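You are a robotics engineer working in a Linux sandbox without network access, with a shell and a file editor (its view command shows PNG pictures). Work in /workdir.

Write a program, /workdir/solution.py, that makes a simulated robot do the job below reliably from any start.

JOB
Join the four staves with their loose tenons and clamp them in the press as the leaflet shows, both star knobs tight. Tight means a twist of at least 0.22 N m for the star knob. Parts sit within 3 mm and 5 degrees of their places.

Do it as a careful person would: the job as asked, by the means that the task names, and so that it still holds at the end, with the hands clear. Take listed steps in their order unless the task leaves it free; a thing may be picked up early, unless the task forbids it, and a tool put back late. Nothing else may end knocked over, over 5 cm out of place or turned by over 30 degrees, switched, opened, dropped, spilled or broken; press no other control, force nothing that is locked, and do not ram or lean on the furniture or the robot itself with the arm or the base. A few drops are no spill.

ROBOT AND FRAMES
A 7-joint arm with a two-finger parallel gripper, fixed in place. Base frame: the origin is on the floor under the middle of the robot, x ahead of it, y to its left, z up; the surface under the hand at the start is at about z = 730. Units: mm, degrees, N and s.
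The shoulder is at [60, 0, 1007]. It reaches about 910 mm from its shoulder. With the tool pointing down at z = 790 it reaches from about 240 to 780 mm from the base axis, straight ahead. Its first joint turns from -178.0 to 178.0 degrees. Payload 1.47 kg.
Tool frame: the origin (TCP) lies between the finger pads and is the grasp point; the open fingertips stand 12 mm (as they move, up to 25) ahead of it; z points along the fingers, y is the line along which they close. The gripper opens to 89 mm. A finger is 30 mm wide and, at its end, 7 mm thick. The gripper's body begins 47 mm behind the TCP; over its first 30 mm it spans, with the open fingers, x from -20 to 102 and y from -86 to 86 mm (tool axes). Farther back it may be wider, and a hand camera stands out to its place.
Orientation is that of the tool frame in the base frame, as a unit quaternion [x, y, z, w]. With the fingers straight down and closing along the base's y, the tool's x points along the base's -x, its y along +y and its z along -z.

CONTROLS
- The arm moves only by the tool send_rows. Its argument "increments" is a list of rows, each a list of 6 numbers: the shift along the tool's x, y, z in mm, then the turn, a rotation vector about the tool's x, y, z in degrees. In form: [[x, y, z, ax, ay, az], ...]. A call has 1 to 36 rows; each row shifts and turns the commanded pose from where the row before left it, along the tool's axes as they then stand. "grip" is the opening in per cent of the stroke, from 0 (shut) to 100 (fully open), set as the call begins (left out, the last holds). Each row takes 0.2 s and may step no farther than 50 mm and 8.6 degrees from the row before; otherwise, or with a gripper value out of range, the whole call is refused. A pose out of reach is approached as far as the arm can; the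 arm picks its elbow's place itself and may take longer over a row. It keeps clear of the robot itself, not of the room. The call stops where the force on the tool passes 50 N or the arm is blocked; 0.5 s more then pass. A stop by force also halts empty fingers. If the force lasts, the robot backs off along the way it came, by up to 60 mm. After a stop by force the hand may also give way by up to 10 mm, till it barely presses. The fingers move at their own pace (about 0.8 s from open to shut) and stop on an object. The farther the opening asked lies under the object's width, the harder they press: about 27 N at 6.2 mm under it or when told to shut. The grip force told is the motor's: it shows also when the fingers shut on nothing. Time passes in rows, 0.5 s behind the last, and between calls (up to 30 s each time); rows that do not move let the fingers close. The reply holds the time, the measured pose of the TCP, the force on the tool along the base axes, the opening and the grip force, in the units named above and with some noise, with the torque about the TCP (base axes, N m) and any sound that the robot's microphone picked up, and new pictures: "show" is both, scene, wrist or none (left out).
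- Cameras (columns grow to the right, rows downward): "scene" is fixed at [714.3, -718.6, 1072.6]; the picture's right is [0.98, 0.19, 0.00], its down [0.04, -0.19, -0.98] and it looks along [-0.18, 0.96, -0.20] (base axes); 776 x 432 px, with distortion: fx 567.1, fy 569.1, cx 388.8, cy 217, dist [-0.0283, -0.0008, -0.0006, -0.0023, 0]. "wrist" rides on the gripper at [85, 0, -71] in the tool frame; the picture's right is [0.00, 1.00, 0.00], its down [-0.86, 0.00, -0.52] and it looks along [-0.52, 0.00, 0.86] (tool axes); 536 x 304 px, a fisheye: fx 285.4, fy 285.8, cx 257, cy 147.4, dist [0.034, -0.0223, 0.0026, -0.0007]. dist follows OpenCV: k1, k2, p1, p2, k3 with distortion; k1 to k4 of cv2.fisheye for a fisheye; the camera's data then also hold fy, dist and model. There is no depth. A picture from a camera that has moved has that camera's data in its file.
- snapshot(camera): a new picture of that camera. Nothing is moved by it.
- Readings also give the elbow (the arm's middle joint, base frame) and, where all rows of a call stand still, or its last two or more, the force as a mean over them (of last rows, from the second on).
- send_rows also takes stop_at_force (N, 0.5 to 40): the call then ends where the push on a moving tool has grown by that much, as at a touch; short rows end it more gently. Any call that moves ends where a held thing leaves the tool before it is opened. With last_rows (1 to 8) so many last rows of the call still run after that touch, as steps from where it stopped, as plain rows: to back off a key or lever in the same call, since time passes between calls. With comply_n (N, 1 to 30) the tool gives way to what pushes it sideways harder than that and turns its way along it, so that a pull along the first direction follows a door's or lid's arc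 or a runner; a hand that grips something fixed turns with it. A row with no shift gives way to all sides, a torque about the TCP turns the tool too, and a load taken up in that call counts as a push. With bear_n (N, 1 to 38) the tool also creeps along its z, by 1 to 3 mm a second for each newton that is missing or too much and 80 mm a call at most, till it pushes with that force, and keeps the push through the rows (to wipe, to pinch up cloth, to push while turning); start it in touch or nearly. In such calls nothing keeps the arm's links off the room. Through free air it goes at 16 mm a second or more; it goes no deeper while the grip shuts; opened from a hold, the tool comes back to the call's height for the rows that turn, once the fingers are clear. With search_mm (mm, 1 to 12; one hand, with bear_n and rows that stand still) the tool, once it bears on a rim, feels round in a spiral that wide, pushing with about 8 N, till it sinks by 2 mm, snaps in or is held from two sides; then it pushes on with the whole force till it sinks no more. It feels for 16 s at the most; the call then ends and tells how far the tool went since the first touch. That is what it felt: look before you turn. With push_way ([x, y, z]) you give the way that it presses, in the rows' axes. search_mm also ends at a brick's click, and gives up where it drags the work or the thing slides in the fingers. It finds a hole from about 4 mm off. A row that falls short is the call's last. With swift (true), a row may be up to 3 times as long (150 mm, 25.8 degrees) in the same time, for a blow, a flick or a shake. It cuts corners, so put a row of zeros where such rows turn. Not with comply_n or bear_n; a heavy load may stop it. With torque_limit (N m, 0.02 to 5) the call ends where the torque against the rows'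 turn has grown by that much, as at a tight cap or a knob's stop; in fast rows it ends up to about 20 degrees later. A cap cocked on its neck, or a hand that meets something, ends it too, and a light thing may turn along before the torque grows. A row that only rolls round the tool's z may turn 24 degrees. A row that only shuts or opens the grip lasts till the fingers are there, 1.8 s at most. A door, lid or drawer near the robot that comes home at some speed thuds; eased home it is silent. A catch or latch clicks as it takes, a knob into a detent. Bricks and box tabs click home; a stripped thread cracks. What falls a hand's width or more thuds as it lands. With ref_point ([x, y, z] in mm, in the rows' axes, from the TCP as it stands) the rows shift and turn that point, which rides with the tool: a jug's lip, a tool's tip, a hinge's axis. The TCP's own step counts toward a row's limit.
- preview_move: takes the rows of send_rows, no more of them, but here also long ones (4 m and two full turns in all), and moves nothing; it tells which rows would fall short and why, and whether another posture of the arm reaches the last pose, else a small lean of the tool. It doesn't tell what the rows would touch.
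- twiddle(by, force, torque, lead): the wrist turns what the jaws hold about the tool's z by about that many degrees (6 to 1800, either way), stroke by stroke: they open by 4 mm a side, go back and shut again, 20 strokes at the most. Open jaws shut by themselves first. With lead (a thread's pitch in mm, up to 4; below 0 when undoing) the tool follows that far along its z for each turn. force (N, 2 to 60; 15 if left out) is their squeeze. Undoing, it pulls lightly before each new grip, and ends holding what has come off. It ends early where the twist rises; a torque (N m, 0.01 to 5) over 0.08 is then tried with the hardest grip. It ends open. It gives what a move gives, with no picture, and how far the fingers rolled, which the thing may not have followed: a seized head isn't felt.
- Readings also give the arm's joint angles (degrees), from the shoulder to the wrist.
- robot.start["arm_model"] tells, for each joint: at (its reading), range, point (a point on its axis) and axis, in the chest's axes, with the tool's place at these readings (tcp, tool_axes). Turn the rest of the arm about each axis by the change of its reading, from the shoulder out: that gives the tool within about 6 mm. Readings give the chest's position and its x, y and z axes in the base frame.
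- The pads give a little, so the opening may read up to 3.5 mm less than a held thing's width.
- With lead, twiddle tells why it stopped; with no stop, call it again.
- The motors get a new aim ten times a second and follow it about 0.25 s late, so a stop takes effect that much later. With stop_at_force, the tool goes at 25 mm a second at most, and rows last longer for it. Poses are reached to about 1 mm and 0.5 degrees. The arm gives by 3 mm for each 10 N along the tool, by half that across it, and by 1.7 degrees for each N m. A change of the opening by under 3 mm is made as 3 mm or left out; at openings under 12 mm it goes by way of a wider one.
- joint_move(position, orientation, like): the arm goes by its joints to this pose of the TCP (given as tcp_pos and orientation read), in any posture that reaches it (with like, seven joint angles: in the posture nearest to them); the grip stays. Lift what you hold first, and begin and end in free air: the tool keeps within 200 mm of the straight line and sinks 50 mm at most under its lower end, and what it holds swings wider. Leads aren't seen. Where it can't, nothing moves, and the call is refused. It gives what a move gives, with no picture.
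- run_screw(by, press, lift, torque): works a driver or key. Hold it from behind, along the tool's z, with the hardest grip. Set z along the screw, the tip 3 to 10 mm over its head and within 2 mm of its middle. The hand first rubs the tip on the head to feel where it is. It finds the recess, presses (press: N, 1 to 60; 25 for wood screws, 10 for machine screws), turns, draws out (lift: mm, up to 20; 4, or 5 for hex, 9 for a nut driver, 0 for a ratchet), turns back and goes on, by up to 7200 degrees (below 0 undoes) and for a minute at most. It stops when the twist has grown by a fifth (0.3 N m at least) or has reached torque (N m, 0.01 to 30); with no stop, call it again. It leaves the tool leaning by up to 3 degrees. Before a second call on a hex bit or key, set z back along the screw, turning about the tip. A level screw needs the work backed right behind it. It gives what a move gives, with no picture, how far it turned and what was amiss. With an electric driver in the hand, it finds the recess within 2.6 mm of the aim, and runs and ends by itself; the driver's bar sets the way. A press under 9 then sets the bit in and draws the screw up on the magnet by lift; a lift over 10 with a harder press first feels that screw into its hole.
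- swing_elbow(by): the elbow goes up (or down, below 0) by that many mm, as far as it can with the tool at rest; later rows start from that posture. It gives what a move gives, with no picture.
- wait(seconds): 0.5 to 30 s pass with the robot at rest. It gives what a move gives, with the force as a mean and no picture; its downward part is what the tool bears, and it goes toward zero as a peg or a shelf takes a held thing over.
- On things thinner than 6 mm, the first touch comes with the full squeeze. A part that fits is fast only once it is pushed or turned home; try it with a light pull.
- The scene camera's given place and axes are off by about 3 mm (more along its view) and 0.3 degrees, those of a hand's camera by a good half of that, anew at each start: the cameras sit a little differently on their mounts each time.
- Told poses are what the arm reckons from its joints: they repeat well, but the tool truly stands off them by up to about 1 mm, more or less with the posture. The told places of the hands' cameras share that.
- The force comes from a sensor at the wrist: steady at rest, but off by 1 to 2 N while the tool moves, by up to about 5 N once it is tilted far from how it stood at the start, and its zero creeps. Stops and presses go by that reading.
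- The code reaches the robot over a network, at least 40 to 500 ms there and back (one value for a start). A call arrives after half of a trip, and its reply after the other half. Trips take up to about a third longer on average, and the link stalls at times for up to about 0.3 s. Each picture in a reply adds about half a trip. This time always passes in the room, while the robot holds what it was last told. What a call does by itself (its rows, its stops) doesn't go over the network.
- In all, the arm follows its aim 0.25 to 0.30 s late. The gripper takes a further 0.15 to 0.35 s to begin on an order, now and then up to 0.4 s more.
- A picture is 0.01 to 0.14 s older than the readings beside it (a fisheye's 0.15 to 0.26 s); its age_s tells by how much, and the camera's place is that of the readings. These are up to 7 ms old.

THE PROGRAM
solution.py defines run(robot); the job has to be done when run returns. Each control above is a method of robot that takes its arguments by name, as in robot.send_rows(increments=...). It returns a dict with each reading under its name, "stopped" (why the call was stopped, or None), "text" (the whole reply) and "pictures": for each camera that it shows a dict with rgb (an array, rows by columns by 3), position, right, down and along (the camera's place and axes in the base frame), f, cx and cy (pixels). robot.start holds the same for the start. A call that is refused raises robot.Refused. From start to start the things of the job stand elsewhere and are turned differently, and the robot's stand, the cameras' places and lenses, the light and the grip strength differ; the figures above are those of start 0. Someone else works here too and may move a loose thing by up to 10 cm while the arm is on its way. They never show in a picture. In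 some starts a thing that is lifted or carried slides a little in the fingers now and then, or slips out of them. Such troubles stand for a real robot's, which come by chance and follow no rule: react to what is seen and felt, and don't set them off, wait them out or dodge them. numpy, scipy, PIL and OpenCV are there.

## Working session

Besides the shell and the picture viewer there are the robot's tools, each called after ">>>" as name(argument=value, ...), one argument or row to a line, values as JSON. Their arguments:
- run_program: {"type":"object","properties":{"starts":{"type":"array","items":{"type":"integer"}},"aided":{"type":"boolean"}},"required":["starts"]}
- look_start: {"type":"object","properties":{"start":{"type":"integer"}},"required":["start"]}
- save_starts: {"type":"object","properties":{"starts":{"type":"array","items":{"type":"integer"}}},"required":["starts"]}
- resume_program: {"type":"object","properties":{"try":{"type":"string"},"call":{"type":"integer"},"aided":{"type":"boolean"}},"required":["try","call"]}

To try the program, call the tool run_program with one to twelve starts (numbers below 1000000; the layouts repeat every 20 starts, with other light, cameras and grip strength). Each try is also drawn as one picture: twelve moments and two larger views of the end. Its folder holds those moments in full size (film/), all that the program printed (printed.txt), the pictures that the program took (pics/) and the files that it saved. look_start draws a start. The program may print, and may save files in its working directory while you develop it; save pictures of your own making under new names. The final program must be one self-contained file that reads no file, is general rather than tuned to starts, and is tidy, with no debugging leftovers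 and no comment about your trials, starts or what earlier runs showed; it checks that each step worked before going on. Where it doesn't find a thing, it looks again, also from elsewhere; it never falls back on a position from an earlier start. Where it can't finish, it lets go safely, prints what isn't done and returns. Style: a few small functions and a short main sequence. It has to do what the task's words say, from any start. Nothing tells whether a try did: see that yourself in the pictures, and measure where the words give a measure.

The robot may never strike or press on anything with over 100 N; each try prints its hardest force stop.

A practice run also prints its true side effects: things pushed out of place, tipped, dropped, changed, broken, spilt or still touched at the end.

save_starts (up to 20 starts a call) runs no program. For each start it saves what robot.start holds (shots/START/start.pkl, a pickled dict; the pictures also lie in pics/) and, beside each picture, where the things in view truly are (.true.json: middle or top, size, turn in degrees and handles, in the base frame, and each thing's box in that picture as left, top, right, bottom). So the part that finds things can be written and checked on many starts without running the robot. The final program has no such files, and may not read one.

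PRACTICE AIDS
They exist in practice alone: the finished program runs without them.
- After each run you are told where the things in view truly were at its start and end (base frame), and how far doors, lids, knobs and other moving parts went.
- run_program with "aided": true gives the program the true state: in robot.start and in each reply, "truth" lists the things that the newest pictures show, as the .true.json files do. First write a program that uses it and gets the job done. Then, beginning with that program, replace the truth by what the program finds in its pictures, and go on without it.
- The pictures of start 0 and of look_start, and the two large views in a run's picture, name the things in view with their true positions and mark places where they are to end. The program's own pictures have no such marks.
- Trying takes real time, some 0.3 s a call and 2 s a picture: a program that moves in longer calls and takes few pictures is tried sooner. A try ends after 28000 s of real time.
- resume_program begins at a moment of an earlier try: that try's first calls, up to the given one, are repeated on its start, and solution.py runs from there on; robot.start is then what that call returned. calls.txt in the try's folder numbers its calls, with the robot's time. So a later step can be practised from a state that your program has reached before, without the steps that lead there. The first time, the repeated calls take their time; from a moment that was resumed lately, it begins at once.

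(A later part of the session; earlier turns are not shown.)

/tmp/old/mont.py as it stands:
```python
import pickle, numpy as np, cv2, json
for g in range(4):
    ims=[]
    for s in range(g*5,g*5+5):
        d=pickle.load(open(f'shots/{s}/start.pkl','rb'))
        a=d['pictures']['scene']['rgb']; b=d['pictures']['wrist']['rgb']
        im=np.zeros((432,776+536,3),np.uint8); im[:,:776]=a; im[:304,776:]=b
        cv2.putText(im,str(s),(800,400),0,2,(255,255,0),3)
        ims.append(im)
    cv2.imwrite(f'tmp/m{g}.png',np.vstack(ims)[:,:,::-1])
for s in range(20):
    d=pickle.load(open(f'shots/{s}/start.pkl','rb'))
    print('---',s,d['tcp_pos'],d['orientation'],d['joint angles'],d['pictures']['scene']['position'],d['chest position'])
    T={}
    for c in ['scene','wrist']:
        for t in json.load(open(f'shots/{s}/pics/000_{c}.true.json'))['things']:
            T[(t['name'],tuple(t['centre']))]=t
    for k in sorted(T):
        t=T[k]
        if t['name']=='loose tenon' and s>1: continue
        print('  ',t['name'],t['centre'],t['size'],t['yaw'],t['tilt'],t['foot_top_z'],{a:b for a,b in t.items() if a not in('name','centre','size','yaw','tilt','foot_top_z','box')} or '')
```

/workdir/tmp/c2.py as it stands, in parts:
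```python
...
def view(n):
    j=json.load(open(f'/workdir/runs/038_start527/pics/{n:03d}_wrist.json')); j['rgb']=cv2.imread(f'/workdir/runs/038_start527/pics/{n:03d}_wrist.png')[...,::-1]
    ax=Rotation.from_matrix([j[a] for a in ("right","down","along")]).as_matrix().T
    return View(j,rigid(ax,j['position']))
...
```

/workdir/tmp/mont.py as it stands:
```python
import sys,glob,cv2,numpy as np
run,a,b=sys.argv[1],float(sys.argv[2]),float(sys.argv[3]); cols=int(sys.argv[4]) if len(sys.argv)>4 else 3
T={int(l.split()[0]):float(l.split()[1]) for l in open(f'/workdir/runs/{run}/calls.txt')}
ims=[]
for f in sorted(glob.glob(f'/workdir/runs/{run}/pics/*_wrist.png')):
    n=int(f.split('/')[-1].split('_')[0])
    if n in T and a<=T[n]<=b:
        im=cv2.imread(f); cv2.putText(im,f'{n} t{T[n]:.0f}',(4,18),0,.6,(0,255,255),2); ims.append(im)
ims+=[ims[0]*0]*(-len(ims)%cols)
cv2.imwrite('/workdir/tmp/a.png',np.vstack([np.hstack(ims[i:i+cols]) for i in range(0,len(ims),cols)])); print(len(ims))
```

```bash
cd /workdir; sed -n 1,240p solution.py
```

```text
"""Stack four staves with loose tenons in the panel press; clamp them with bar, spacers and knobs.

The parts are found in the wrist camera's pictures by colour and edges. Each is looked at again before
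it is taken, fitted by touch, and checked by eye once it is let go. The knobs are turned until the wrist
feels them tight. A step that goes wrong is taken up again from a fresh look.

Poses are 4x4 matrices in the base frame (mm, degrees). A thing's own frame lies in the middle
of its top face, with x along its length and z up.
"""
from contextlib import suppress
from copy import copy
from dataclasses import dataclass
from functools import cache
from itertools import product, takewhile
from typing import NamedTuple

import cv2
import numpy as np
from numpy.linalg import inv, norm
from scipy.spatial.transform import Rotation


class Trouble(Exception):
    """A step did not work out."""


def expect(condition, complaint):
    if not condition:
        raise Trouble(complaint)


# ---------------------------------------------------------------- geometry

def rigid(rotation, position):
    pose = np.eye(4)
    pose[:3, :3], pose[:3, 3] = rotation, position
    return pose


def frame(x=0, y=0, z=0, yaw=0, pitch=0, roll=0):
    return rigid(Rotation.from_euler("ZYX", [yaw, pitch, roll], degrees=True).as_matrix(), [x, y, z])


def from_row(row):
    """The pose for a shift and a rotation vector."""
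    return rigid(cv2.Rodrigues(np.radians(row[3:]))[0], row[:3])


def to_row(pose):
    return np.r_[pose[:3, 3], Rotation.from_matrix(pose[:3, :3]).as_rotvec(degrees=True)]


def apply(pose, points):
    return points @ pose[:3, :3].T + pose[:3, 3]


def raised(pose, height):
    return frame(z=height) @ pose


def apart(pose, other):
    return norm((pose - other)[:3, 3])


def unit(vectors):
    return vectors / (norm(vectors, axis=-1, keepdims=True) + 1e-9)


def heading(vector):
    return np.degrees(np.arctan2(vector[1], vector[0]))


def tilt(pose):
    return np.degrees(np.arccos(np.clip(pose[2, 2], -1, 1)))


def lattice(*spans, spacing=9):
    """Points that fill a box, given its span along each axis."""
    return np.array(list(product(*(np.linspace(a, b, 2 + int(abs(b - a) / spacing)) for a, b in spans))))


def rectangle(length, width):
    return np.array([[1, -1], [1, 1], [-1, 1], [-1, -1]]) * [length / 2, width / 2]


def circle(diameter, sides=16, lobes=0):
    angle = np.arange(sides) * 2 * np.pi / sides
    return (diameter / 2 + lobes * np.cos(6 * angle))[:, None] * np.c_[np.cos(angle), np.sin(angle)]


def oblong(length, width):
    end = circle(width, 8)[[6, 7, 0, 1, 2]] + [(length - width) / 2, 0]
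    return np.r_[end, -end]


# ---------------------------------------------------------------- the parts and the job

def prism_edges(outline, wall):
    """Samples on the edges of an upright prism: point, tangent and the normals of both faces."""
    up, samples = np.array([0, 0, 1.0]), []
    corners = np.c_[outline, np.zeros(len(outline))]
    for before, corner, after in zip(np.roll(corners, 1, 0), corners, np.roll(corners, -1, 0)):
        along, count = unit(after - corner), max(1, int(norm(after - corner) ** 0.6))
        side, last_side = np.cross(along, up), np.cross(unit(corner - before), up)
        tops = corner + np.outer((np.arange(count) + 0.8) / (count + 0.6), after - corner)
        samples += [[top, along, up, side if wall else up] for top in tops]
        if wall:
            samples += [[top - wall * up, along, -up, side] for top in tops]
            samples += [[corner - share * wall * up, up, last_side, side] for share in (0.25, 0.5, 0.75)]
    return np.array(samples)


def moved_edges(pose, edges):
    return edges @ pose[:3, :3].T + np.r_[pose[None, :3, 3], np.zeros((3, 3))]


class Shape:
    """A prism with holes in its top and bottom faces.

    colour: log brightness, log red/green and log green/blue, all against those of the mat.
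    wall: how much of the height shows as a side wall. bite: how far the fingers reach down it.
    extras: further solid boxes, as (middle, size).
    """

    def __init__(self, outline, height, colour, holes=(), holes_below=(), wall=None, bite=0, extras=()):
        self.outline, self.height, self.colour, self.bite = outline, height, np.float32(colour), bite
        self.length, self.width = np.ptp(outline, axis=0)
        self.round, self.long = self.length < 1.2 * self.width, self.length > 200
        self.lobed = self.round and np.ptp(norm(outline, axis=1)) > 1
        self.holes, self.holes_below, self.wall = holes, holes_below, wall or height
        self.edges = np.concatenate([prism_edges(outline, self.wall), *(prism_edges(hole, 0) for hole in holes),
                                     *(moved_edges(self.face(2), prism_edges(hole, 0)) for hole in holes_below)])
        self.boxes = [((0, 0, -height / 2), (self.length, self.width, height)), *extras]

    def face(self, quarter):
        """The frame of the top (0), the bottom (2) or a side (1, 3), with z pointing out of it."""
        return frame(z=-self.height / 2, roll=90 * quarter) @ frame(z=(self.height, self.width)[quarter % 2] / 2)

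    def joined(self, *others):
        """This shape with others set on it, each given as (shape, pose)."""
        whole = copy(self)
        for shape, pose in others:
            whole.edges = np.r_[whole.edges, moved_edges(pose, shape.edges)]
            whole.boxes = whole.boxes + [(apply(pose, np.array(middle)), size) for middle, size in shape.boxes]
        return whole

    def points(self):
        return np.r_[self.edges[:, 0], [[0, 0, -self.height]]]


def pair(outline, x):
    return [outline + [x, 0], outline - [x, 0]] if x else []


def stave(height, mortises_above, mortises_below, colour):
    mortise = oblong(20.6, 6.6)
    holes = pair(mortise, mortises_above), pair(mortise, mortises_below)
    return Shape(rectangle(228, 18), height, colour, *holes, bite=22)


def star_knob(colour):
    star = Shape(circle(37, 36, lobes=2.4), 13, colour, [BORE], bite=15)
    knob = star.joined((Shape(circle(18, 12), 10, colour, (), [BORE]), frame(z=-13)))
    knob.height = 23
    return knob


ROD_X, ROD_HEIGHT, BORE = 138, 185, circle(9.4, 8)
RODS = [(Shape(circle(8, 12), ROD_HEIGHT, (0, 0, 0)), frame(x, 0, ROD_HEIGHT)) for x in (-ROD_X, ROD_X)]
FEET = [((x, 0, -36), (50, 150, 12)) for x in (-110, 110)]
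SLOT = rectangle(228.8, 18.8)
WALL = ((-740, 93, 0), (4000, 200, 2000))
WINDOW = [((0, 70, 500), (1200, 200, 1000)), ((0, 45, 10), (1200, 200, 20))]
SHAPES = {
    "sill": Shape(rectangle(1200, 200), 30, (0, 0, 0), extras=[WALL, *WINDOW]),
    "mat": Shape(rectangle(860, 330), 10, (0, 0, 0), extras=[((0, 0, -60), (3000, 3000, 100))]),
    "leaflet": Shape(rectangle(420, 297), 100, (0.7, 0.41, 0.09), wall=0.5, extras=[((0, 0, 0), (420, 297, 8))]),
    "press": Shape(rectangle(320, 80), 42, (0.63, 0.56, 0.30), [SLOT], wall=30, extras=FEET).joined(*RODS),
    "block": Shape(rectangle(150, 90), 17, (0.53, 0.51, 0.20)),
    "walnut": stave(42, 70, 0, (-0.24, 0.65, 0.22)),
    "maple": stave(34, 45, 70, (0.87, 0.43, 0.17)),
    "cherry": stave(36, 80, 45, (0.06, 0.92, 0.40)),
    "beech": stave(38, 0, 80, (0.58, 0.60, 0.37)),
    "bar": Shape(rectangle(320, 32), 22, (0.35, 0.61, 0.45), *[pair(circle(10.6, 8), ROD_X)] * 2, bite=17),
    "tenon": Shape(oblong(20, 6), 30, (0.38, 0.62, 0.36), bite=12.5),
    "spacer": Shape(circle(24), 10, (0.72, 0.38, 0.06), [BORE], [BORE], bite=7.5),
    "knob": star_knob((-0.58, 0.37, 0.02)),
}
STAVES, EITHER_WAY_UP = {"walnut", "maple", "cherry", "beech"}, {"bar", "tenon", "spacer"}
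SOCKETS = [frame(x, y, 18) for x in (-50, 0, 50) for y in (-24, 24)]
SILL_FROM_MAT = frame(740, 405, 248)


@dataclass(eq=False)
class Thing:
    """Something on the table.

    base: the thing that it sits in or on and moves with. tries: how often it was sent for.
    missed: it was not where it seemed to be.
    """
    name: str
    pose: np.ndarray
    base: "Thing" = None
    tries: int = 0
    missed: bool = False

    @property
    def shape(self):
        return SHAPES[self.name]

    @property
    def loose(self):
        """Whether it is a part that lies about by itself."""
        return bool(self.shape.bite) and not self.base


class Step(NamedTuple):
    """A part's top goes to (x, 0, z) in the frame of a landmark; its slot, tenons or rods take it in by depth."""
    part: str
    landmark: str
    x: float
    z: float
    depth: float


BOARD = [
    Step("walnut", "press", 0, 30, 12), Step("tenon", "walnut", -70, 15, 15), Step("tenon", "walnut", 70, 15, 15),
    Step("maple", "press", 0, 64, 15), Step("tenon", "maple", -45, 15, 15), Step("tenon", "maple", 45, 15, 15),
    Step("cherry", "press", 0, 100, 15), Step("tenon", "cherry", -80, 15, 15), Step("tenon", "cherry", 80, 15, 15),
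    Step("beech", "press", 0, 138, 15),
]
CLAMP = [
    Step("bar", "press", 0, 160, 47),
    Step("spacer", "press", -ROD_X, 170, 25), Step("spacer", "press", ROD_X, 170, 25),
    Step("knob", "press", -ROD_X, 201, 7.5), Step("knob", "press", ROD_X, 201, 7.5),
]


# ---------------------------------------------------------------- fitting shapes to pictures
```

>>> run_program(
  starts=[532,533,534,535,536,537,538,539,540,541,542,543],
)

```text
start 532: the program ran to its end; ended at 1506 s after 780 calls; force stops 0; side effects: none; picture: runs/041_start532/film.png
truly, at the start (base frame, mm): walnut stave middle [490.0, 195.0, 761.0], turned -90.0 degrees; loose tenon middle [516.0, -355.0, 760.0], turned -90.0 degrees; loose tenon middle [516.0, -405.0, 760.0], turned -90.0 degrees; maple stave middle [328.0, 178.0, 757.0], turned -64.0 degrees; loose tenon middle [516.0, -455.0, 760.0], turned -90.0 degrees; loose tenon middle [564.0, -355.0, 760.0], turned -90.0 degrees; cherry stave middle [579.0, 267.0, 758.0], turned 88.0 degrees; loose tenon middle [564.0, -405.0, 760.0], turned -90.0 degrees; loose tenon middle [564.0, -455.0, 760.0], turned -90.0 degrees; beech stave middle [415.0, 195.0, 759.0], turned -90.0 degrees; clamp bar middle [350.0, -110.0, 751.0], turned -90.0 degrees; nylon spacer middle [572.0, -515.0, 745.0], turned 41.0 degrees; nylon spacer middle [690.0, -325.0, 735.0], turned 26.0 degrees; star knob middle [292.0, -247.0, 752.0], turned 45.0 degrees; star knob middle [452.0, -399.0, 752.0], turned -46.0 degrees; striped board leaflet middle [747.0, 109.0, 863.0], turned -90.0 degrees
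truly, at the end (base frame, mm): walnut stave middle [505.0, -110.0, 791.0], turned -90.0 degrees; maple stave middle [504.0, -110.0, 829.0], turned -90.0 degrees; cherry stave middle [504.0, -110.0, 864.0], turned 90.0 degrees; beech stave middle [503.0, -110.0, 901.0], turned -90.0 degrees; clamp bar middle [504.0, -110.0, 931.0], turned -90.0 degrees; nylon spacer middle [503.0, -248.0, 947.0], turned -130.0 degrees; nylon spacer middle [505.0, 28.0, 947.0], turned -40.0 degrees; star knob middle [505.0, 28.0, 963.0], turned 170.0 degrees; star knob middle [504.0, -248.0, 963.0], turned -116.0 degrees; panel press middle [505.0, -110.0, 854.0], turned -90.0 degrees; tenon block middle [540.0, -405.0, 749.0], turned -90.0 degrees; striped board parts board middle [455.0, -110.0, 735.0], turned -90.0 degrees
setback: the spacer slipped out of the fingers

start 533: the program ran to its end; ended at 1489 s after 735 calls; force stops 0; side effects: none; picture: runs/041_start533/film.png
truly, at the start (base frame, mm): walnut stave middle [173.0, 590.0, 761.0], turned -45.0 degrees; loose tenon middle [581.0, 220.0, 760.0], turned -45.0 degrees; loose tenon middle [616.0, 185.0, 760.0], turned -45.0 degrees; maple stave middle [19.0, 477.0, 757.0], turned 141.0 degrees; loose tenon middle [651.0, 149.0, 760.0], turned -45.0 degrees; loose tenon middle [614.0, 254.0, 760.0], turned -45.0 degrees; cherry stave middle [226.0, 643.0, 758.0], turned -45.0 degrees; loose tenon middle [650.0, 218.0, 760.0], turned -45.0 degrees; loose tenon middle [685.0, 183.0, 760.0], turned -45.0 degrees; beech stave middle [120.0, 537.0, 759.0], turned -45.0 degrees; clamp bar middle [290.0, 276.0, 751.0], turned -45.0 degrees; nylon spacer middle [435.0, 148.0, 745.0], turned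 180.0 degrees; nylon spacer middle [687.0, 86.0, 745.0], turned 24.0 degrees; star knob middle [244.0, 213.0, 744.0], turned -45.0 degrees; star knob middle [552.0, 24.0, 752.0], turned -131.0 degrees; panel press middle [400.0, 385.0, 854.0], turned -45.0 degrees
truly, at the end (base frame, mm): walnut stave middle [399.0, 385.0, 791.0], turned -45.0 degrees; maple stave middle [399.0, 384.0, 829.0], turned 135.0 degrees; cherry stave middle [399.0, 384.0, 864.0], turned -45.0 degrees; beech stave middle [398.0, 384.0, 901.0], turned -45.0 degrees; clamp bar middle [400.0, 384.0, 931.0], turned -45.0 degrees; nylon spacer middle [301.0, 482.0, 947.0], turned 114.0 degrees; nylon spacer middle [496.0, 288.0, 947.0], turned -30.0 degrees; star knob middle [302.0, 483.0, 963.0], turned 44.0 degrees; star knob middle [497.0, 287.0, 963.0], turned 75.0 degrees; panel press middle [399.0, 385.0, 854.0], turned -45.0 degrees; tenon block middle [633.0, 201.0, 749.0], turned -45.0 degrees; striped board parts board middle [364.0, 350.0, 735.0], turned -45.0 degrees

start 534: the program ran to its end; ended at 1439 s after 713 calls; force stops 0; side effects: none; picture: runs/041_start534/film.png
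truly, at the start (base frame, mm): walnut stave middle [490.0, 295.0, 761.0], turned -90.0 degrees; loose tenon middle [516.0, -255.0, 760.0], turned -90.0 degrees; loose tenon middle [516.0, -305.0, 760.0], turned -90.0 degrees; maple stave middle [340.0, 295.0, 757.0], turned -90.0 degrees; loose tenon middle [516.0, -355.0, 760.0], turned -90.0 degrees; loose tenon middle [564.0, -255.0, 760.0], turned -90.0 degrees; cherry stave middle [547.0, 310.0, 758.0], turned 78.0 degrees; loose tenon middle [564.0, -305.0, 760.0], turned -90.0 degrees; loose tenon middle [564.0, -355.0, 760.0], turned -90.0 degrees; beech stave middle [413.0, 348.0, 759.0], turned -89.0 degrees; clamp bar middle [365.0, -35.0, 751.0], turned -91.0 degrees; nylon spacer middle [273.0, 30.0, 735.0], turned -132.0 degrees; nylon spacer middle [548.0, -422.0, 745.0], turned -2.0 degrees; star knob middle [436.0, -338.0, 752.0], turned -28.0 degrees; star knob middle [388.0, -232.0, 752.0], turned 97.0 degrees; panel press middle [505.0, -10.0, 854.0], turned -90.0 degrees
truly, at the end (base frame, mm): walnut stave middle [505.0, -10.0, 791.0], turned -90.0 degrees; maple stave middle [505.0, -10.0, 829.0], turned -90.0 degrees; cherry stave middle [504.0, -11.0, 864.0], turned -90.0 degrees; beech stave middle [504.0, -11.0, 901.0], turned -90.0 degrees; clamp bar middle [504.0, -11.0, 931.0], turned -90.0 degrees; nylon spacer middle [505.0, 127.0, 947.0], turned 128.0 degrees; nylon spacer middle [505.0, -149.0, 947.0], turned -52.0 degrees; star knob middle [505.0, -148.0, 963.0], turned -152.0 degrees; star knob middle [505.0, 128.0, 963.0], turned -129.0 degrees; panel press middle [505.0, -10.0, 854.0], turned -90.0 degrees; tenon block middle [540.0, -305.0, 749.0], turned -90.0 degrees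; striped board parts board middle [455.0, -10.0, 735.0], turned -90.0 degrees

start 535: the program ran to its end; ended at 1568 s after 720 calls; force stops 0; side effects: none; picture: runs/041_start535/film.png
truly, at the start (base frame, mm): walnut stave middle [244.0, 590.0, 761.0], turned -45.0 degrees; loose tenon middle [651.0, 220.0, 760.0], turned -45.0 degrees; loose tenon middle [687.0, 185.0, 760.0], turned -45.0 degrees; maple stave middle [76.0, 519.0, 757.0], turned -71.0 degrees; loose tenon middle [722.0, 149.0, 760.0], turned -45.0 degrees; loose tenon middle [685.0, 254.0, 760.0], turned -45.0 degrees; cherry stave middle [259.0, 709.0, 758.0], turned 141.0 degrees; loose tenon middle [721.0, 218.0, 760.0], turned -45.0 degrees; loose tenon middle [756.0, 183.0, 760.0], turned -45.0 degrees; beech stave middle [208.0, 570.0, 759.0], turned -49.0 degrees; clamp bar middle [375.0, 267.0, 751.0], turned -52.0 degrees; nylon spacer middle [783.0, 111.0, 745.0], turned -92.0 degrees; nylon spacer middle [573.0, -41.0, 735.0], turned 152.0 degrees; star knob middle [845.0, 194.0, 744.0], turned 130.0 degrees; star knob middle [546.0, 59.0, 752.0], turned 23.0 degrees
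truly, at the end (base frame, mm): walnut stave middle [470.0, 385.0, 791.0], turned -45.0 degrees; maple stave middle [470.0, 384.0, 829.0], turned 135.0 degrees; cherry stave middle [469.0, 384.0, 864.0], turned 135.0 degrees; beech stave middle [469.0, 385.0, 901.0], turned 135.0 degrees; clamp bar middle [469.0, 385.0, 931.0], turned 135.0 degrees; nylon spacer middle [372.0, 482.0, 947.0], turned -145.0 degrees; nylon spacer middle [568.0, 287.0, 947.0], turned 112.0 degrees; star knob middle [373.0, 483.0, 963.0], turned 99.0 degrees; star knob middle [568.0, 288.0, 963.0], turned -110.0 degrees; panel press middle [470.0, 385.0, 854.0], turned -45.0 degrees; tenon block middle [704.0, 202.0, 749.0], turned -45.0 degrees; striped board parts board middle [435.0, 350.0, 735.0], turned -45.0 degrees

start 536: the program ran to its end; ended at 1477 s after 703 calls; force stops 0; side effects: none; picture: runs/041_start536/film.png
truly, at the start (base frame, mm): walnut stave middle [209.0, 555.0, 761.0], turned -45.0 degrees; loose tenon middle [616.0, 185.0, 760.0], turned -45.0 degrees; loose tenon middle [651.0, 149.0, 760.0], turned -45.0 degrees; maple stave middle [103.0, 449.0, 757.0], turned -45.0 degrees; loose tenon middle [687.0, 114.0, 760.0], turned -45.0 degrees; loose tenon middle [650.0, 218.0, 760.0], turned -45.0 degrees; cherry stave middle [83.0, 556.0, 758.0], turned -29.0 degrees; loose tenon middle [685.0, 183.0, 760.0], turned -45.0 degrees; loose tenon middle [721.0, 148.0, 760.0], turned -45.0 degrees; beech stave middle [101.0, 383.0, 759.0], turned 127.0 degrees; clamp bar middle [325.0, 240.0, 751.0], turned -45.0 degrees; nylon spacer middle [645.0, -16.0, 745.0], turned -16.0 degrees; nylon spacer middle [345.0, 139.0,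 745.0], turned -116.0 degrees; star knob middle [588.0, -94.0, 752.0], turned -170.0 degrees; star knob middle [698.0, 21.0, 752.0], turned -64.0 degrees; panel press middle [435.0, 350.0, 854.0], turned -45.0 degrees
truly, at the end (base frame, mm): walnut stave middle [435.0, 350.0, 791.0], turned -45.0 degrees; maple stave middle [434.0, 350.0, 829.0], turned -45.0 degrees; cherry stave middle [433.0, 350.0, 864.0], turned -46.0 degrees; beech stave middle [433.0, 350.0, 901.0], turned -45.0 degrees; clamp bar middle [435.0, 349.0, 931.0], turned -45.0 degrees; nylon spacer middle [531.0, 252.0, 947.0], turned -59.0 degrees; nylon spacer middle [337.0, 447.0, 947.0], turned 172.0 degrees; star knob middle [532.0, 252.0, 963.0], turned 81.0 degrees; star knob middle [338.0, 448.0, 963.0], turned 95.0 degrees; panel press middle [435.0, 350.0, 854.0], turned -45.0 degrees; tenon block middle [668.0, 166.0, 749.0], turned -45.0 degrees; striped board parts board middle [400.0, 315.0, 735.0], turned -45.0 degrees

start 537: the program ran to its end; ended at 1288 s after 711 calls; force stops 0; side effects: none; picture: runs/041_start537/film.png
truly, at the start (base frame, mm): walnut stave middle [209.0, 555.0, 761.0], turned -45.0 degrees; loose tenon middle [616.0, 185.0, 760.0], turned -45.0 degrees; loose tenon middle [651.0, 149.0, 760.0], turned -45.0 degrees; maple stave middle [103.0, 449.0, 757.0], turned -45.0 degrees; loose tenon middle [687.0, 114.0, 760.0], turned -45.0 degrees; loose tenon middle [650.0, 218.0, 760.0], turned -45.0 degrees; cherry stave middle [262.0, 608.0, 758.0], turned -45.0 degrees; loose tenon middle [685.0, 183.0, 760.0], turned -45.0 degrees; loose tenon middle [721.0, 148.0, 760.0], turned -45.0 degrees; beech stave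 middle [174.0, 461.0, 759.0], turned 132.0 degrees; clamp bar middle [340.0, 224.0, 751.0], turned -29.0 degrees; nylon spacer middle [601.0, 250.0, 745.0], turned 65.0 degrees; nylon spacer middle [644.0, -16.0, 745.0], turned -42.0 degrees; star knob middle [486.0, 93.0, 752.0], turned 35.0 degrees; star knob middle [703.0, 41.0, 752.0], turned 140.0 degrees; striped board parts board middle [400.0, 315.0, 735.0], turned -45.0 degrees
truly, at the end (base frame, mm): walnut stave middle [434.0, 350.0, 791.0], turned -45.0 degrees; maple stave middle [433.0, 350.0, 829.0], turned -45.0 degrees; cherry stave middle [433.0, 350.0, 864.0], turned -45.0 degrees; beech stave middle [433.0, 350.0, 901.0], turned -45.0 degrees; clamp bar middle [435.0, 350.0, 931.0], turned -45.0 degrees; nylon spacer middle [337.0, 447.0, 947.0], turned -3.0 degrees; nylon spacer middle [532.0, 252.0, 947.0], turned -84.0 degrees; star knob middle [337.0, 448.0, 963.0], turned 162.0 degrees; star knob middle [532.0, 253.0, 963.0], turned 16.0 degrees; panel press middle [435.0, 350.0, 854.0], turned -45.0 degrees; tenon block middle [668.0, 166.0, 749.0], turned -45.0 degrees; striped board parts board middle [399.0, 315.0, 735.0], turned -45.0 degrees

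start 538: the program ran to its end; ended at 1323 s after 741 calls; force stops 0; side effects: none; picture: runs/041_start538/film.png
truly, at the start (base frame, mm): walnut stave middle [244.0, 520.0, 761.0], turned -45.0 degrees; loose tenon middle [651.0, 149.0, 760.0], turned -45.0 degrees; loose tenon middle [687.0, 114.0, 760.0], turned -45.0 degrees; maple stave middle [138.0, 414.0, 757.0], turned -45.0 degrees; loose tenon middle [722.0, 78.0, 760.0], turned -45.0 degrees; loose tenon middle [685.0, 183.0, 760.0], turned -45.0 degrees; cherry stave middle [307.0, 607.0, 758.0], turned 132.0 degrees; loose tenon middle [721.0, 148.0, 760.0], turned -45.0 degrees; loose tenon middle [756.0, 112.0, 760.0], turned -45.0 degrees; beech stave middle [191.0, 467.0, 759.0], turned -45.0 degrees; clamp bar middle [361.0, 205.0, 751.0], turned -45.0 degrees; nylon spacer middle [507.0, -42.0, 741.0], turned -44.0 degrees; nylon spacer middle [814.0, 87.0, 745.0], turned -14.0 degrees; star knob middle [327.0, 158.0, 752.0], turned -104.0 degrees; star knob middle [655.0, 1.0, 752.0], turned -98.0 degrees
truly, at the end (base frame, mm): walnut stave middle [469.0, 314.0, 791.0], turned -45.0 degrees; maple stave middle [468.0, 314.0, 829.0], turned -45.0 degrees; cherry stave middle [468.0, 315.0, 864.0], turned -45.0 degrees; beech stave middle [468.0, 315.0, 901.0], turned -45.0 degrees; clamp bar middle [470.0, 314.0, 931.0], turned -45.0 degrees; nylon spacer middle [373.0, 411.0, 947.0], turned -159.0 degrees; nylon spacer middle [567.0, 217.0, 947.0], turned -66.0 degrees; star knob middle [372.0, 412.0, 963.0], turned 43.0 degrees; star knob middle [567.0, 217.0, 963.0], turned 135.0 degrees; panel press middle [470.0, 314.0, 854.0], turned -45.0 degrees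; tenon block middle [704.0, 131.0, 749.0], turned -45.0 degrees; striped board parts board middle [435.0, 279.0, 735.0], turned -45.0 degrees
setback: the spacer slipped out of the fingers

start 539: the program ran to its end; ended at 1579 s after 777 calls; force stops 0; side effects: none; picture: runs/041_start539/film.png
truly, at the start (base frame, mm): walnut stave middle [315.0, 520.0, 761.0], turned -45.0 degrees; loose tenon middle [722.0, 149.0, 760.0], turned -45.0 degrees; loose tenon middle [757.0, 114.0, 760.0], turned -45.0 degrees; maple stave middle [144.0, 450.0, 757.0], turned 113.0 degrees; loose tenon middle [793.0, 78.0, 760.0], turned -45.0 degrees; loose tenon middle [756.0, 183.0, 760.0], turned -45.0 degrees; cherry stave middle [318.0, 591.0, 758.0], turned 125.0 degrees; loose tenon middle [791.0, 148.0, 760.0], turned -45.0 degrees; loose tenon middle [827.0, 112.0, 760.0], turned -45.0 degrees; beech stave middle [262.0, 467.0, 759.0], turned -45.0 degrees; clamp bar middle [431.0, 205.0, 751.0], turned -45.0 degrees; nylon spacer middle [894.0, 210.0, 735.0], turned 10.0 degrees; nylon spacer middle [651.0, -123.0, 735.0], turned -175.0 degrees; star knob middle [657.0, 56.0, 752.0], turned 81.0 degrees; star knob middle [774.0, -58.0, 752.0], turned 163.0 degrees; striped board parts board middle [506.0, 279.0, 735.0], turned -45.0 degrees
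truly, at the end (base frame, mm): walnut stave middle [541.0, 314.0, 791.0], turned -45.0 degrees; maple stave middle [541.0, 314.0, 829.0], turned -45.0 degrees; cherry stave middle [541.0, 314.0, 864.0], turned -45.0 degrees; beech stave middle [540.0, 314.0, 901.0], turned -45.0 degrees; clamp bar middle [542.0, 314.0, 931.0], turned -45.0 degrees; nylon spacer middle [443.0, 411.0, 947.0], turned -168.0 degrees; nylon spacer middle [638.0, 216.0, 947.0], turned -176.0 degrees; star knob middle [443.0, 412.0, 963.0], turned -136.0 degrees; star knob middle [638.0, 217.0, 963.0], turned 106.0 degrees; panel press middle [541.0, 314.0, 854.0], turned -45.0 degrees; tenon block middle [774.0, 131.0, 749.0], turned -45.0 degrees; striped board parts board middle [506.0, 279.0, 735.0], turned -45.0 degrees

start 540: the program ran to its end; ended at 2363 s after 1271 calls; force stops 0; side effects: press knob1 on the floor; picture: runs/041_start540/film.png
truly, at the start (base frame, mm): walnut stave middle [271.0, 561.0, 761.0], turned 146.0 degrees; loose tenon middle [687.0, 114.0, 760.0], turned -45.0 degrees; loose tenon middle [722.0, 78.0, 760.0], turned -45.0 degrees; maple stave middle [97.0, 400.0, 757.0], turned -45.0 degrees; loose tenon middle [757.0, 43.0, 760.0], turned -45.0 degrees; loose tenon middle [721.0, 148.0, 760.0], turned -45.0 degrees; cherry stave middle [300.0, 619.0, 758.0], turned 138.0 degrees; loose tenon middle [756.0, 112.0, 760.0], turned -45.0 degrees; loose tenon middle [791.0, 77.0, 760.0], turned -45.0 degrees; beech stave middle [226.0, 441.0, 759.0], turned -54.0 degrees; clamp bar middle [396.0, 170.0, 751.0], turned -45.0 degrees; nylon spacer middle [390.0, 103.0, 745.0], turned 164.0 degrees; nylon spacer middle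 [659.0, -1.0, 745.0], turned -55.0 degrees; star knob middle [593.0, 77.0, 752.0], turned -168.0 degrees; star knob middle [899.0, 182.0, 741.0], turned 128.0 degrees
truly, at the end (base frame, mm): walnut stave middle [505.0, 279.0, 791.0], turned 135.0 degrees; maple stave middle [505.0, 280.0, 829.0], turned -45.0 degrees; cherry stave middle [504.0, 280.0, 864.0], turned 135.0 degrees; beech stave middle [505.0, 279.0, 901.0], turned 136.0 degrees; clamp bar middle [505.0, 279.0, 931.0], turned -45.0 degrees; nylon spacer middle [408.0, 376.0, 947.0], turned 102.0 degrees; nylon spacer middle [603.0, 182.0, 947.0], turned -101.0 degrees; star knob middle [408.0, 377.0, 971.0], turned 135.0 degrees; tenon block middle [739.0, 95.0, 749.0], turned -45.0 degrees
truly, parts that move: light switch rocker turns from -7 (shut) to 7 (open) degrees: 7 at the start, 7 to 7 on the way, 7 at the end
setback: the knob found no way in
setback: the knob slipped out of the fingers
setback: the knob is nowhere to be seen
setback: the hand cannot get at the knob
setback: the knob is nowhere to be seen
setback: the knob is nowhere to be seen
setback: the knob is nowhere to be seen
setback: the knob is nowhere to be seen
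setback: the hand cannot get at the knob
setback: the knob is not where it was seen
setback: the knob is nowhere to be seen
not done: assemble knob
not done: run_down knob
not done: tighten knob
not done: tighten knob
not done: tighten knob
not done: tighten knob

start 541: the program ran to its end; ended at 1281 s after 722 calls; force stops 0; side effects: none; picture: runs/041_start541/film.png
truly, at the start (base frame, mm): walnut stave middle [467.0, 426.0, 761.0], turned -93.0 degrees; loose tenon middle [466.0, -205.0, 760.0], turned -90.0 degrees; loose tenon middle [466.0, -255.0, 760.0], turned -90.0 degrees; maple stave middle [223.0, 341.0, 747.0], turned 90.0 degrees; loose tenon middle [466.0, -305.0, 760.0], turned -90.0 degrees; loose tenon middle [514.0, -205.0, 760.0], turned -90.0 degrees; cherry stave middle [545.0, 409.0, 758.0], turned 97.0 degrees; loose tenon middle [514.0, -255.0, 760.0], turned -90.0 degrees; loose tenon middle [514.0, -305.0, 760.0], turned -90.0 degrees; beech stave middle [354.0, 442.0, 759.0], turned 135.0 degrees; clamp bar middle [291.0, 121.0, 751.0], turned 90.0 degrees; nylon spacer middle [304.0, -147.0, 745.0], turned 39.0 degrees; nylon spacer middle [662.0, -66.0, 735.0], turned 155.0 degrees; star knob middle [563.0, -371.0, 752.0], turned -100.0 degrees; star knob middle [318.0, -243.0, 752.0], turned 26.0 degrees; striped board leaflet middle [693.0, 295.0, 863.0], turned -91.0 degrees
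truly, at the end (base frame, mm): walnut stave middle [454.0, 40.0, 791.0], turned 90.0 degrees; maple stave middle [454.0, 40.0, 829.0], turned 90.0 degrees; cherry stave middle [453.0, 39.0, 864.0], turned 90.0 degrees; beech stave middle [453.0, 39.0, 901.0], turned 90.0 degrees; clamp bar middle [453.0, 40.0, 931.0], turned 90.0 degrees; nylon spacer middle [453.0, -98.0, 947.0], turned -22.0 degrees; nylon spacer middle [455.0, 177.0, 947.0], turned 98.0 degrees; star knob middle [454.0, -98.0, 963.0], turned 89.0 degrees; star knob middle [455.0, 178.0, 963.0], turned 176.0 degrees; panel press middle [454.0, 40.0, 854.0], turned -90.0 degrees; tenon block middle [490.0, -255.0, 749.0], turned -90.0 degrees; striped board parts board middle [405.0, 40.0, 735.0], turned -90.0 degrees

start 542: the program ran to its end; ended at 1441 s after 698 calls; force stops 0; side effects: none; picture: runs/041_start542/film.png
truly, at the start (base frame, mm): walnut stave middle [244.0, 520.0, 761.0], turned -45.0 degrees; loose tenon middle [651.0, 149.0, 760.0], turned -45.0 degrees; loose tenon middle [687.0, 114.0, 760.0], turned -45.0 degrees; maple stave middle [97.0, 409.0, 757.0], turned -27.0 degrees; loose tenon middle [722.0, 78.0, 760.0], turned -45.0 degrees; loose tenon middle [685.0, 183.0, 760.0], turned -45.0 degrees; cherry stave middle [297.0, 573.0, 758.0], turned -45.0 degrees; loose tenon middle [721.0, 148.0, 760.0], turned -45.0 degrees; loose tenon middle [756.0, 112.0, 760.0], turned -45.0 degrees; beech stave middle [169.0, 510.0, 759.0], turned 127.0 degrees; clamp bar middle [361.0, 205.0, 751.0], turned -45.0 degrees; nylon spacer middle [629.0, 315.0, 745.0], turned -167.0 degrees; nylon spacer middle [688.0, -4.0, 745.0], turned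 -45.0 degrees; star knob middle [800.0, 48.0, 752.0], turned -103.0 degrees; star knob middle [631.0, -116.0, 752.0], turned 83.0 degrees
truly, at the end (base frame, mm): walnut stave middle [469.0, 314.0, 791.0], turned -45.0 degrees; maple stave middle [469.0, 315.0, 829.0], turned -45.0 degrees; cherry stave middle [469.0, 314.0, 864.0], turned -45.0 degrees; beech stave middle [468.0, 313.0, 901.0], turned -45.0 degrees; clamp bar middle [468.0, 314.0, 931.0], turned -45.0 degrees; nylon spacer middle [372.0, 411.0, 947.0], turned 129.0 degrees; nylon spacer middle [566.0, 216.0, 947.0], turned -89.0 degrees; star knob middle [372.0, 412.0, 963.0], turned 40.0 degrees; star knob middle [567.0, 217.0, 963.0], turned -39.0 degrees; panel press middle [470.0, 314.0, 854.0], turned -45.0 degrees; tenon block middle [704.0, 131.0, 749.0], turned -45.0 degrees; striped board parts board middle [435.0, 279.0, 735.0], turned -45.0 degrees

start 543: the program ran to its end; ended at 1472 s after 810 calls; force stops 0; side effects: none; picture: runs/041_start543/film.png
truly, at the start (base frame, mm): walnut stave middle [456.0, 529.0, 761.0], turned 90.0 degrees; loose tenon middle [516.0, -55.0, 760.0], turned -90.0 degrees; loose tenon middle [516.0, -105.0, 760.0], turned -90.0 degrees; maple stave middle [480.0, 387.0, 757.0], turned 1.0 degrees; loose tenon middle [516.0, -155.0, 760.0], turned -90.0 degrees; loose tenon middle [564.0, -55.0, 760.0], turned -90.0 degrees; cherry stave middle [560.0, 531.0, 758.0], turned 101.0 degrees; loose tenon middle [564.0, -105.0, 760.0], turned -90.0 degrees; loose tenon middle [564.0, -155.0, 760.0], turned -90.0 degrees; beech stave middle [304.0, 488.0, 759.0], turned 88.0 degrees; clamp bar middle [350.0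, 190.0, 751.0], turned -90.0 degrees; nylon spacer middle [277.0, -3.0, 735.0], turned -45.0 degrees; nylon spacer middle [788.0, -37.0, 735.0], turned -16.0 degrees; star knob middle [445.0, -20.0, 752.0], turned 3.0 degrees; star knob middle [277.0, 89.0, 744.0], turned -140.0 degrees; tenon block middle [540.0, -105.0, 749.0], turned -90.0 degrees
truly, at the end (base frame, mm): walnut stave middle [505.0, 190.0, 791.0], turned 90.0 degrees; maple stave middle [504.0, 190.0, 829.0], turned -90.0 degrees; cherry stave middle [504.0, 189.0, 864.0], turned 90.0 degrees; beech stave middle [504.0, 189.0, 901.0], turned -90.0 degrees; clamp bar middle [505.0, 189.0, 931.0], turned -90.0 degrees; nylon spacer middle [505.0, 328.0, 947.0], turned -133.0 degrees; nylon spacer middle [505.0, 53.0, 947.0], turned -79.0 degrees; star knob middle [504.0, 52.0, 963.0], turned -153.0 degrees; star knob middle [505.0, 328.0, 963.0], turned 0.0 degrees; panel press middle [505.0, 190.0, 854.0], turned -90.0 degrees; tenon block middle [540.0, -105.0, 749.0], turned -90.0 degrees; striped board parts board middle [455.0, 190.0, 735.0], turned -90.0 degrees
setback: the walnut slipped out of the fingers
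setback: the spacer slipped out of the fingers
```

```bash
cd /workdir; ls runs/041_start540 | head; head -3 runs/041_start540/calls.txt; grep -n "" runs/041_start540/calls.txt | sed -n '520,700p' | cut -c1-150 | grep -v "snapshot\|wait" | head -130
```

```text
calls.txt
film
film.png
pics
printed.txt
solution.py
1 1.4 s joint_move
2 2.5 s wait
3 2.7 s snapshot
520:520 912.6 s send_rows
521:521 914.3 s send_rows
524:524 918.3 s joint_move
527:527 921.6 s joint_move
530:530 930.6 s joint_move
531:531 932.9 s send_rows
534:534 935.7 s send_rows
535:535 938.0 s send_rows
536:536 939.9 s send_rows
537:537 941.4 s send_rows
538:538 944.5 s send_rows
539:539 946.6 s joint_move
542:542 953.0 s joint_move
543:543 954.7 s send_rows
546:546 960.7 s send_rows
547:547 964.5 s send_rows
548:548 966.0 s send_rows
549:549 967.5 s send_rows
550:550 969.7 s send_rows
551:551 971.4 s joint_move
552:552 973.9 s send_rows
553:553 977.5 s send_rows
554:554 980.0 s send_rows
555:555 981.6 s send_rows
556:556 983.3 s send_rows
557:557 985.6 s send_rows
558:558 987.0 s joint_move
561:561 990.4 s joint_move
564:564 999.2 s joint_move
565:565 1001.4 s send_rows
568:568 1004.3 s send_rows
569:569 1006.5 s send_rows
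570:570 1008.5 s send_rows
571:571 1010.2 s send_rows
572:572 1012.3 s send_rows
573:573 1014.5 s send_rows
574:574 1017.1 s joint_move
577:577 1020.5 s joint_move
580:580 1024.3 s joint_move
583:583 1027.0 s joint_move
586:586 1033.7 s joint_move
589:589 1037.0 s joint_move
592:592 1039.8 s joint_move
595:595 1043.2 s joint_move
598:598 1046.5 s joint_move
601:601 1049.1 s joint_move
604:604 1051.7 s joint_move
607:607 1056.7 s joint_move
610:610 1060.0 s joint_move
613:613 1081.2 s joint_move
614:614 1083.0 s send_rows
617:617 1085.5 s joint_move
620:620 1105.3 s joint_move
623:623 1108.7 s joint_move
626:626 1111.3 s joint_move
629:629 1114.7 s joint_move
632:632 1118.0 s joint_move
635:635 1120.6 s joint_move
638:638 1123.4 s joint_move
641:641 1129.1 s joint_move
644:644 1131.6 s joint_move
647:647 1157.0 s joint_move
650:650 1159.3 s joint_move
653:653 1174.7 s send_rows
654:654 1176.1 s joint_move
657:657 1178.6 s joint_move
660:660 1188.5 s joint_move
661:661 1190.8 s send_rows
664:664 1193.6 s send_rows
665:665 1195.8 s send_rows
666:666 1197.8 s send_rows
667:667 1199.3 s send_rows
668:668 1202.3 s send_rows
669:669 1204.4 s joint_move
672:672 1210.9 s joint_move
673:673 1212.7 s send_rows
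676:676 1218.5 s send_rows
677:677 1221.3 s send_rows
678:678 1223.4 s send_rows
679:679 1226.2 s send_rows
680:680 1227.5 s send_rows
681:681 1229.2 s send_rows
684:684 1232.9 s joint_move
687:687 1236.3 s joint_move
690:690 1241.2 s joint_move
693:693 1244.7 s joint_move
696:696 1250.5 s joint_move
699:699 1253.1 s joint_move
```

View /workdir/runs/041_start540/film.png

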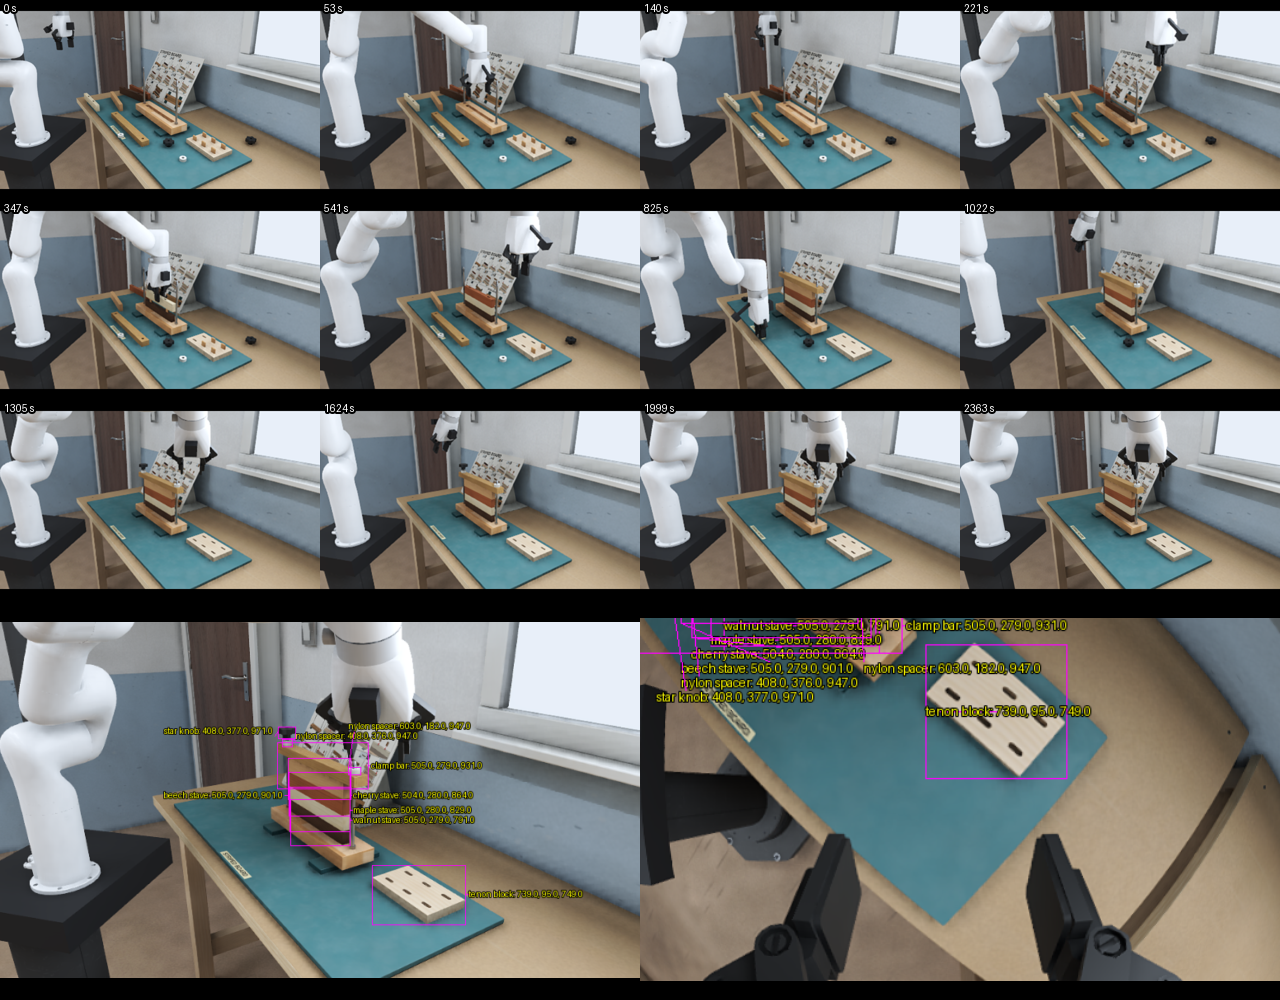

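```bash
cd /workdir; grep -n "" runs/041_start540/calls.txt | sed -n '455,522p' | cut -d: -f2 | grep -v "snapshot\|wait" | tr '\n' ';' ; python tmp/mont.py 041_start540 985 1035 3; ls runs/041_start540/pics | head -3; ls runs/041_start540/film
```

```text
455 790.3 s send_rows;456 792.8 s send_rows;457 797.9 s send_rows;458 799.7 s send_rows;459 801.6 s send_rows;462 804.4 s joint_move;465 807.0 s joint_move;468 815.2 s joint_move;469 817.5 s send_rows;472 820.3 s send_rows;473 822.6 s send_rows;474 824.5 s send_rows;475 826.0 s send_rows;476 829.1 s send_rows;477 831.7 s joint_move;480 837.5 s joint_move;481 839.2 s send_rows;484 843.6 s send_rows;485 846.6 s send_rows;486 848.4 s send_rows;487 851.1 s send_rows;488 853.9 s send_rows;489 855.6 s send_rows;490 857.3 s send_rows;493 861.2 s joint_move;496 864.1 s joint_move;499 872.5 s joint_move;500 874.7 s send_rows;503 877.5 s send_rows;504 879.8 s send_rows;505 881.2 s send_rows;506 882.7 s send_rows;507 885.8 s send_rows;508 891.4 s joint_move;511 894.8 s joint_move;512 896.5 s send_rows;515 900.9 s send_rows;516 903.8 s send_rows;517 905.6 s send_rows;518 908.3 s send_rows;519 911.2 s send_rows;520 912.6 s send_rows;521 914.3 s send_rows;6
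000_scene.json
000_scene.png
000_wrist.json
00_0s.png
01_53s.png
02_140s.png
03_221s.png
04_347s.png
05_541s.png
06_825s.png
07_1022s.png
08_1305s.png
09_1624s.png
10_1999s.png
11_2363s.png
```

View /workdir/tmp/a.png

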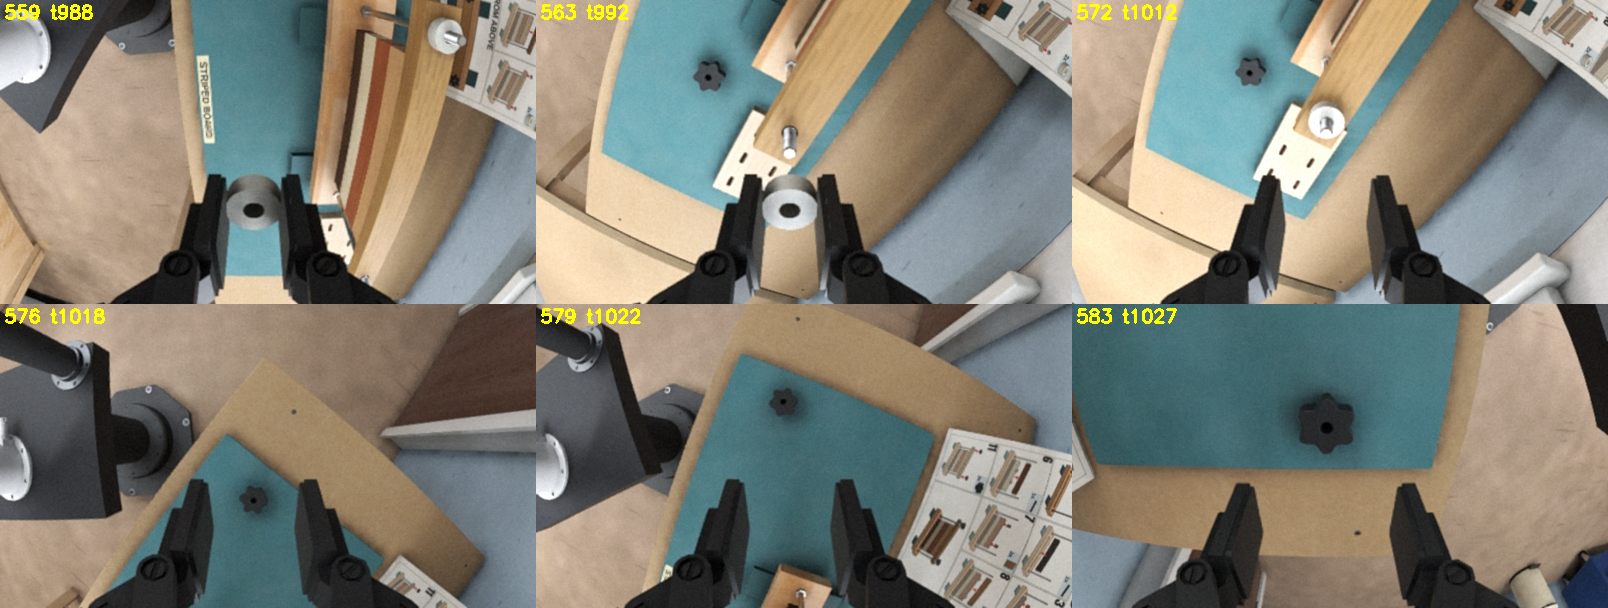

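```bash
cd /workdir; ls runs/041_start540/pics | grep wrist.png | sed 's/_wrist.png//' | awk '$1>575 && $1<760' | tr '\n' ' '; echo; awk '$1>=574 && $1<=720' runs/041_start540/calls.txt | tr '\n' ';' | sed 's/ s / /g; s/send_rows/S/g; s/joint_move/J/g; s/snapshot/P/g; s/wait/W/g'; cat runs/041_start540/pics/583_wrist.json
```

```text
576 579 583 591 595 611 614 618 627 631 634 637 640 643 646 649 652 655 658 661 664 670 673 676 679 682 685 688 691 694 697 700 704 707 711 714 718 726 730 739 742 745 748 751 754 757 
574 1017.1 J;575 1018.3 W;576 1018.4 P;577 1020.5 J;578 1021.6 W;579 1021.8 P;580 1024.3 J;581 1025.4 W;582 1025.6 P;583 1027.0 J;584 1028.1 W;585 1028.2 P;586 1033.7 J;587 1034.8 W;588 1034.9 P;589 1037.0 J;590 1038.2 W;591 1038.3 P;592 1039.8 J;593 1040.9 W;594 1041.0 P;595 1043.2 J;596 1044.3 W;597 1044.4 P;598 1046.5 J;599 1047.6 W;600 1047.8 P;601 1049.1 J;602 1050.2 W;603 1050.3 P;604 1051.7 J;605 1052.8 W;606 1052.9 P;607 1056.7 J;608 1057.8 W;609 1057.9 P;610 1060.0 J;611 1061.2 W;612 1061.3 P;613 1081.2 J;614 1083.0 S;615 1084.2 W;616 1084.3 P;617 1085.5 J;618 1086.7 W;619 1086.8 P;620 1105.3 J;621 1106.5 W;622 1106.6 P;623 1108.7 J;624 1109.8 W;625 1110.0 P;626 1111.3 J;627 1112.4 W;628 1112.5 P;629 1114.7 J;630 1115.8 W;631 1115.9 P;632 1118.0 J;633 1119.2 W;634 1119.3 P;635 1120.6 J;636 1121.8 W;637 1121.9 P;638 1123.4 J;639 1124.5 W;640 1124.6 P;641 1129.1 J;642 1130.2 W;643 1130.3 P;644 1131.6 J;645 1132.7 W;646 1132.8 P;647 1157.0 J;648 1158.1 W;649 1158.2 P;650 1159.3 J;651 1160.5 W;652 1160.6 P;653 1174.7 S;654 1176.1 J;655 1177.2 W;656 1177.3 P;657 1178.6 J;658 1179.7 W;659 1179.8 P;660 1188.5 J;661 1190.8 S;662 1191.9 W;663 1192.0 P;664 1193.6 S;665 1195.8 S;666 1197.8 S;667 1199.3 S;668 1202.3 S;669 1204.4 J;670 1205.5 W;671 1205.7 P;672 1210.9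 J;673 1212.7 S;674 1213.9 W;675 1214.0 P;676 1218.5 S;677 1221.3 S;678 1223.4 S;679 1226.2 S;680 1227.5 S;681 1229.2 S;682 1230.3 W;683 1230.4 P;684 1232.9 J;685 1234.1 W;686 1234.2 P;687 1236.3 J;688 1237.4 W;689 1237.5 P;690 1241.2 J;691 1242.3 W;692 1242.5 P;693 1244.7 J;694 1245.8 W;695 1245.9 P;696 1250.5 J;697 1251.6 W;698 1251.7 P;699 1253.1 J;700 1254.2 W;701 1254.3 P;702 1256.4 J;703 1257.5 W;704 1257.7 P;705 1259.0 J;706 1260.2 W;707 1260.3 P;708 1261.7 J;709 1262.8 W;710 1262.9 P;711 1264.2 J;712 1265.4 W;713 1265.5 P;714 1269.5 J;715 1270.6 W;716 1270.8 P;717 1272.1 J;718 1273.2 W;719 1273.3 P;720 1305.1 J;{"position": [210.1, 401.7, 932.7], "right": [-0.7013, -0.7128, 0.0021], "down": [-0.608, 0.5998, 0.5201], "along": [-0.372, 0.3635, -0.8541], "f": 285.4, "cx": 257.0, "cy": 147.4, "fy": 285.8, "dist": [0.034, -0.0223, 0.0026, -0.0007], "model": "fisheye", "age_s": 0.201}
```

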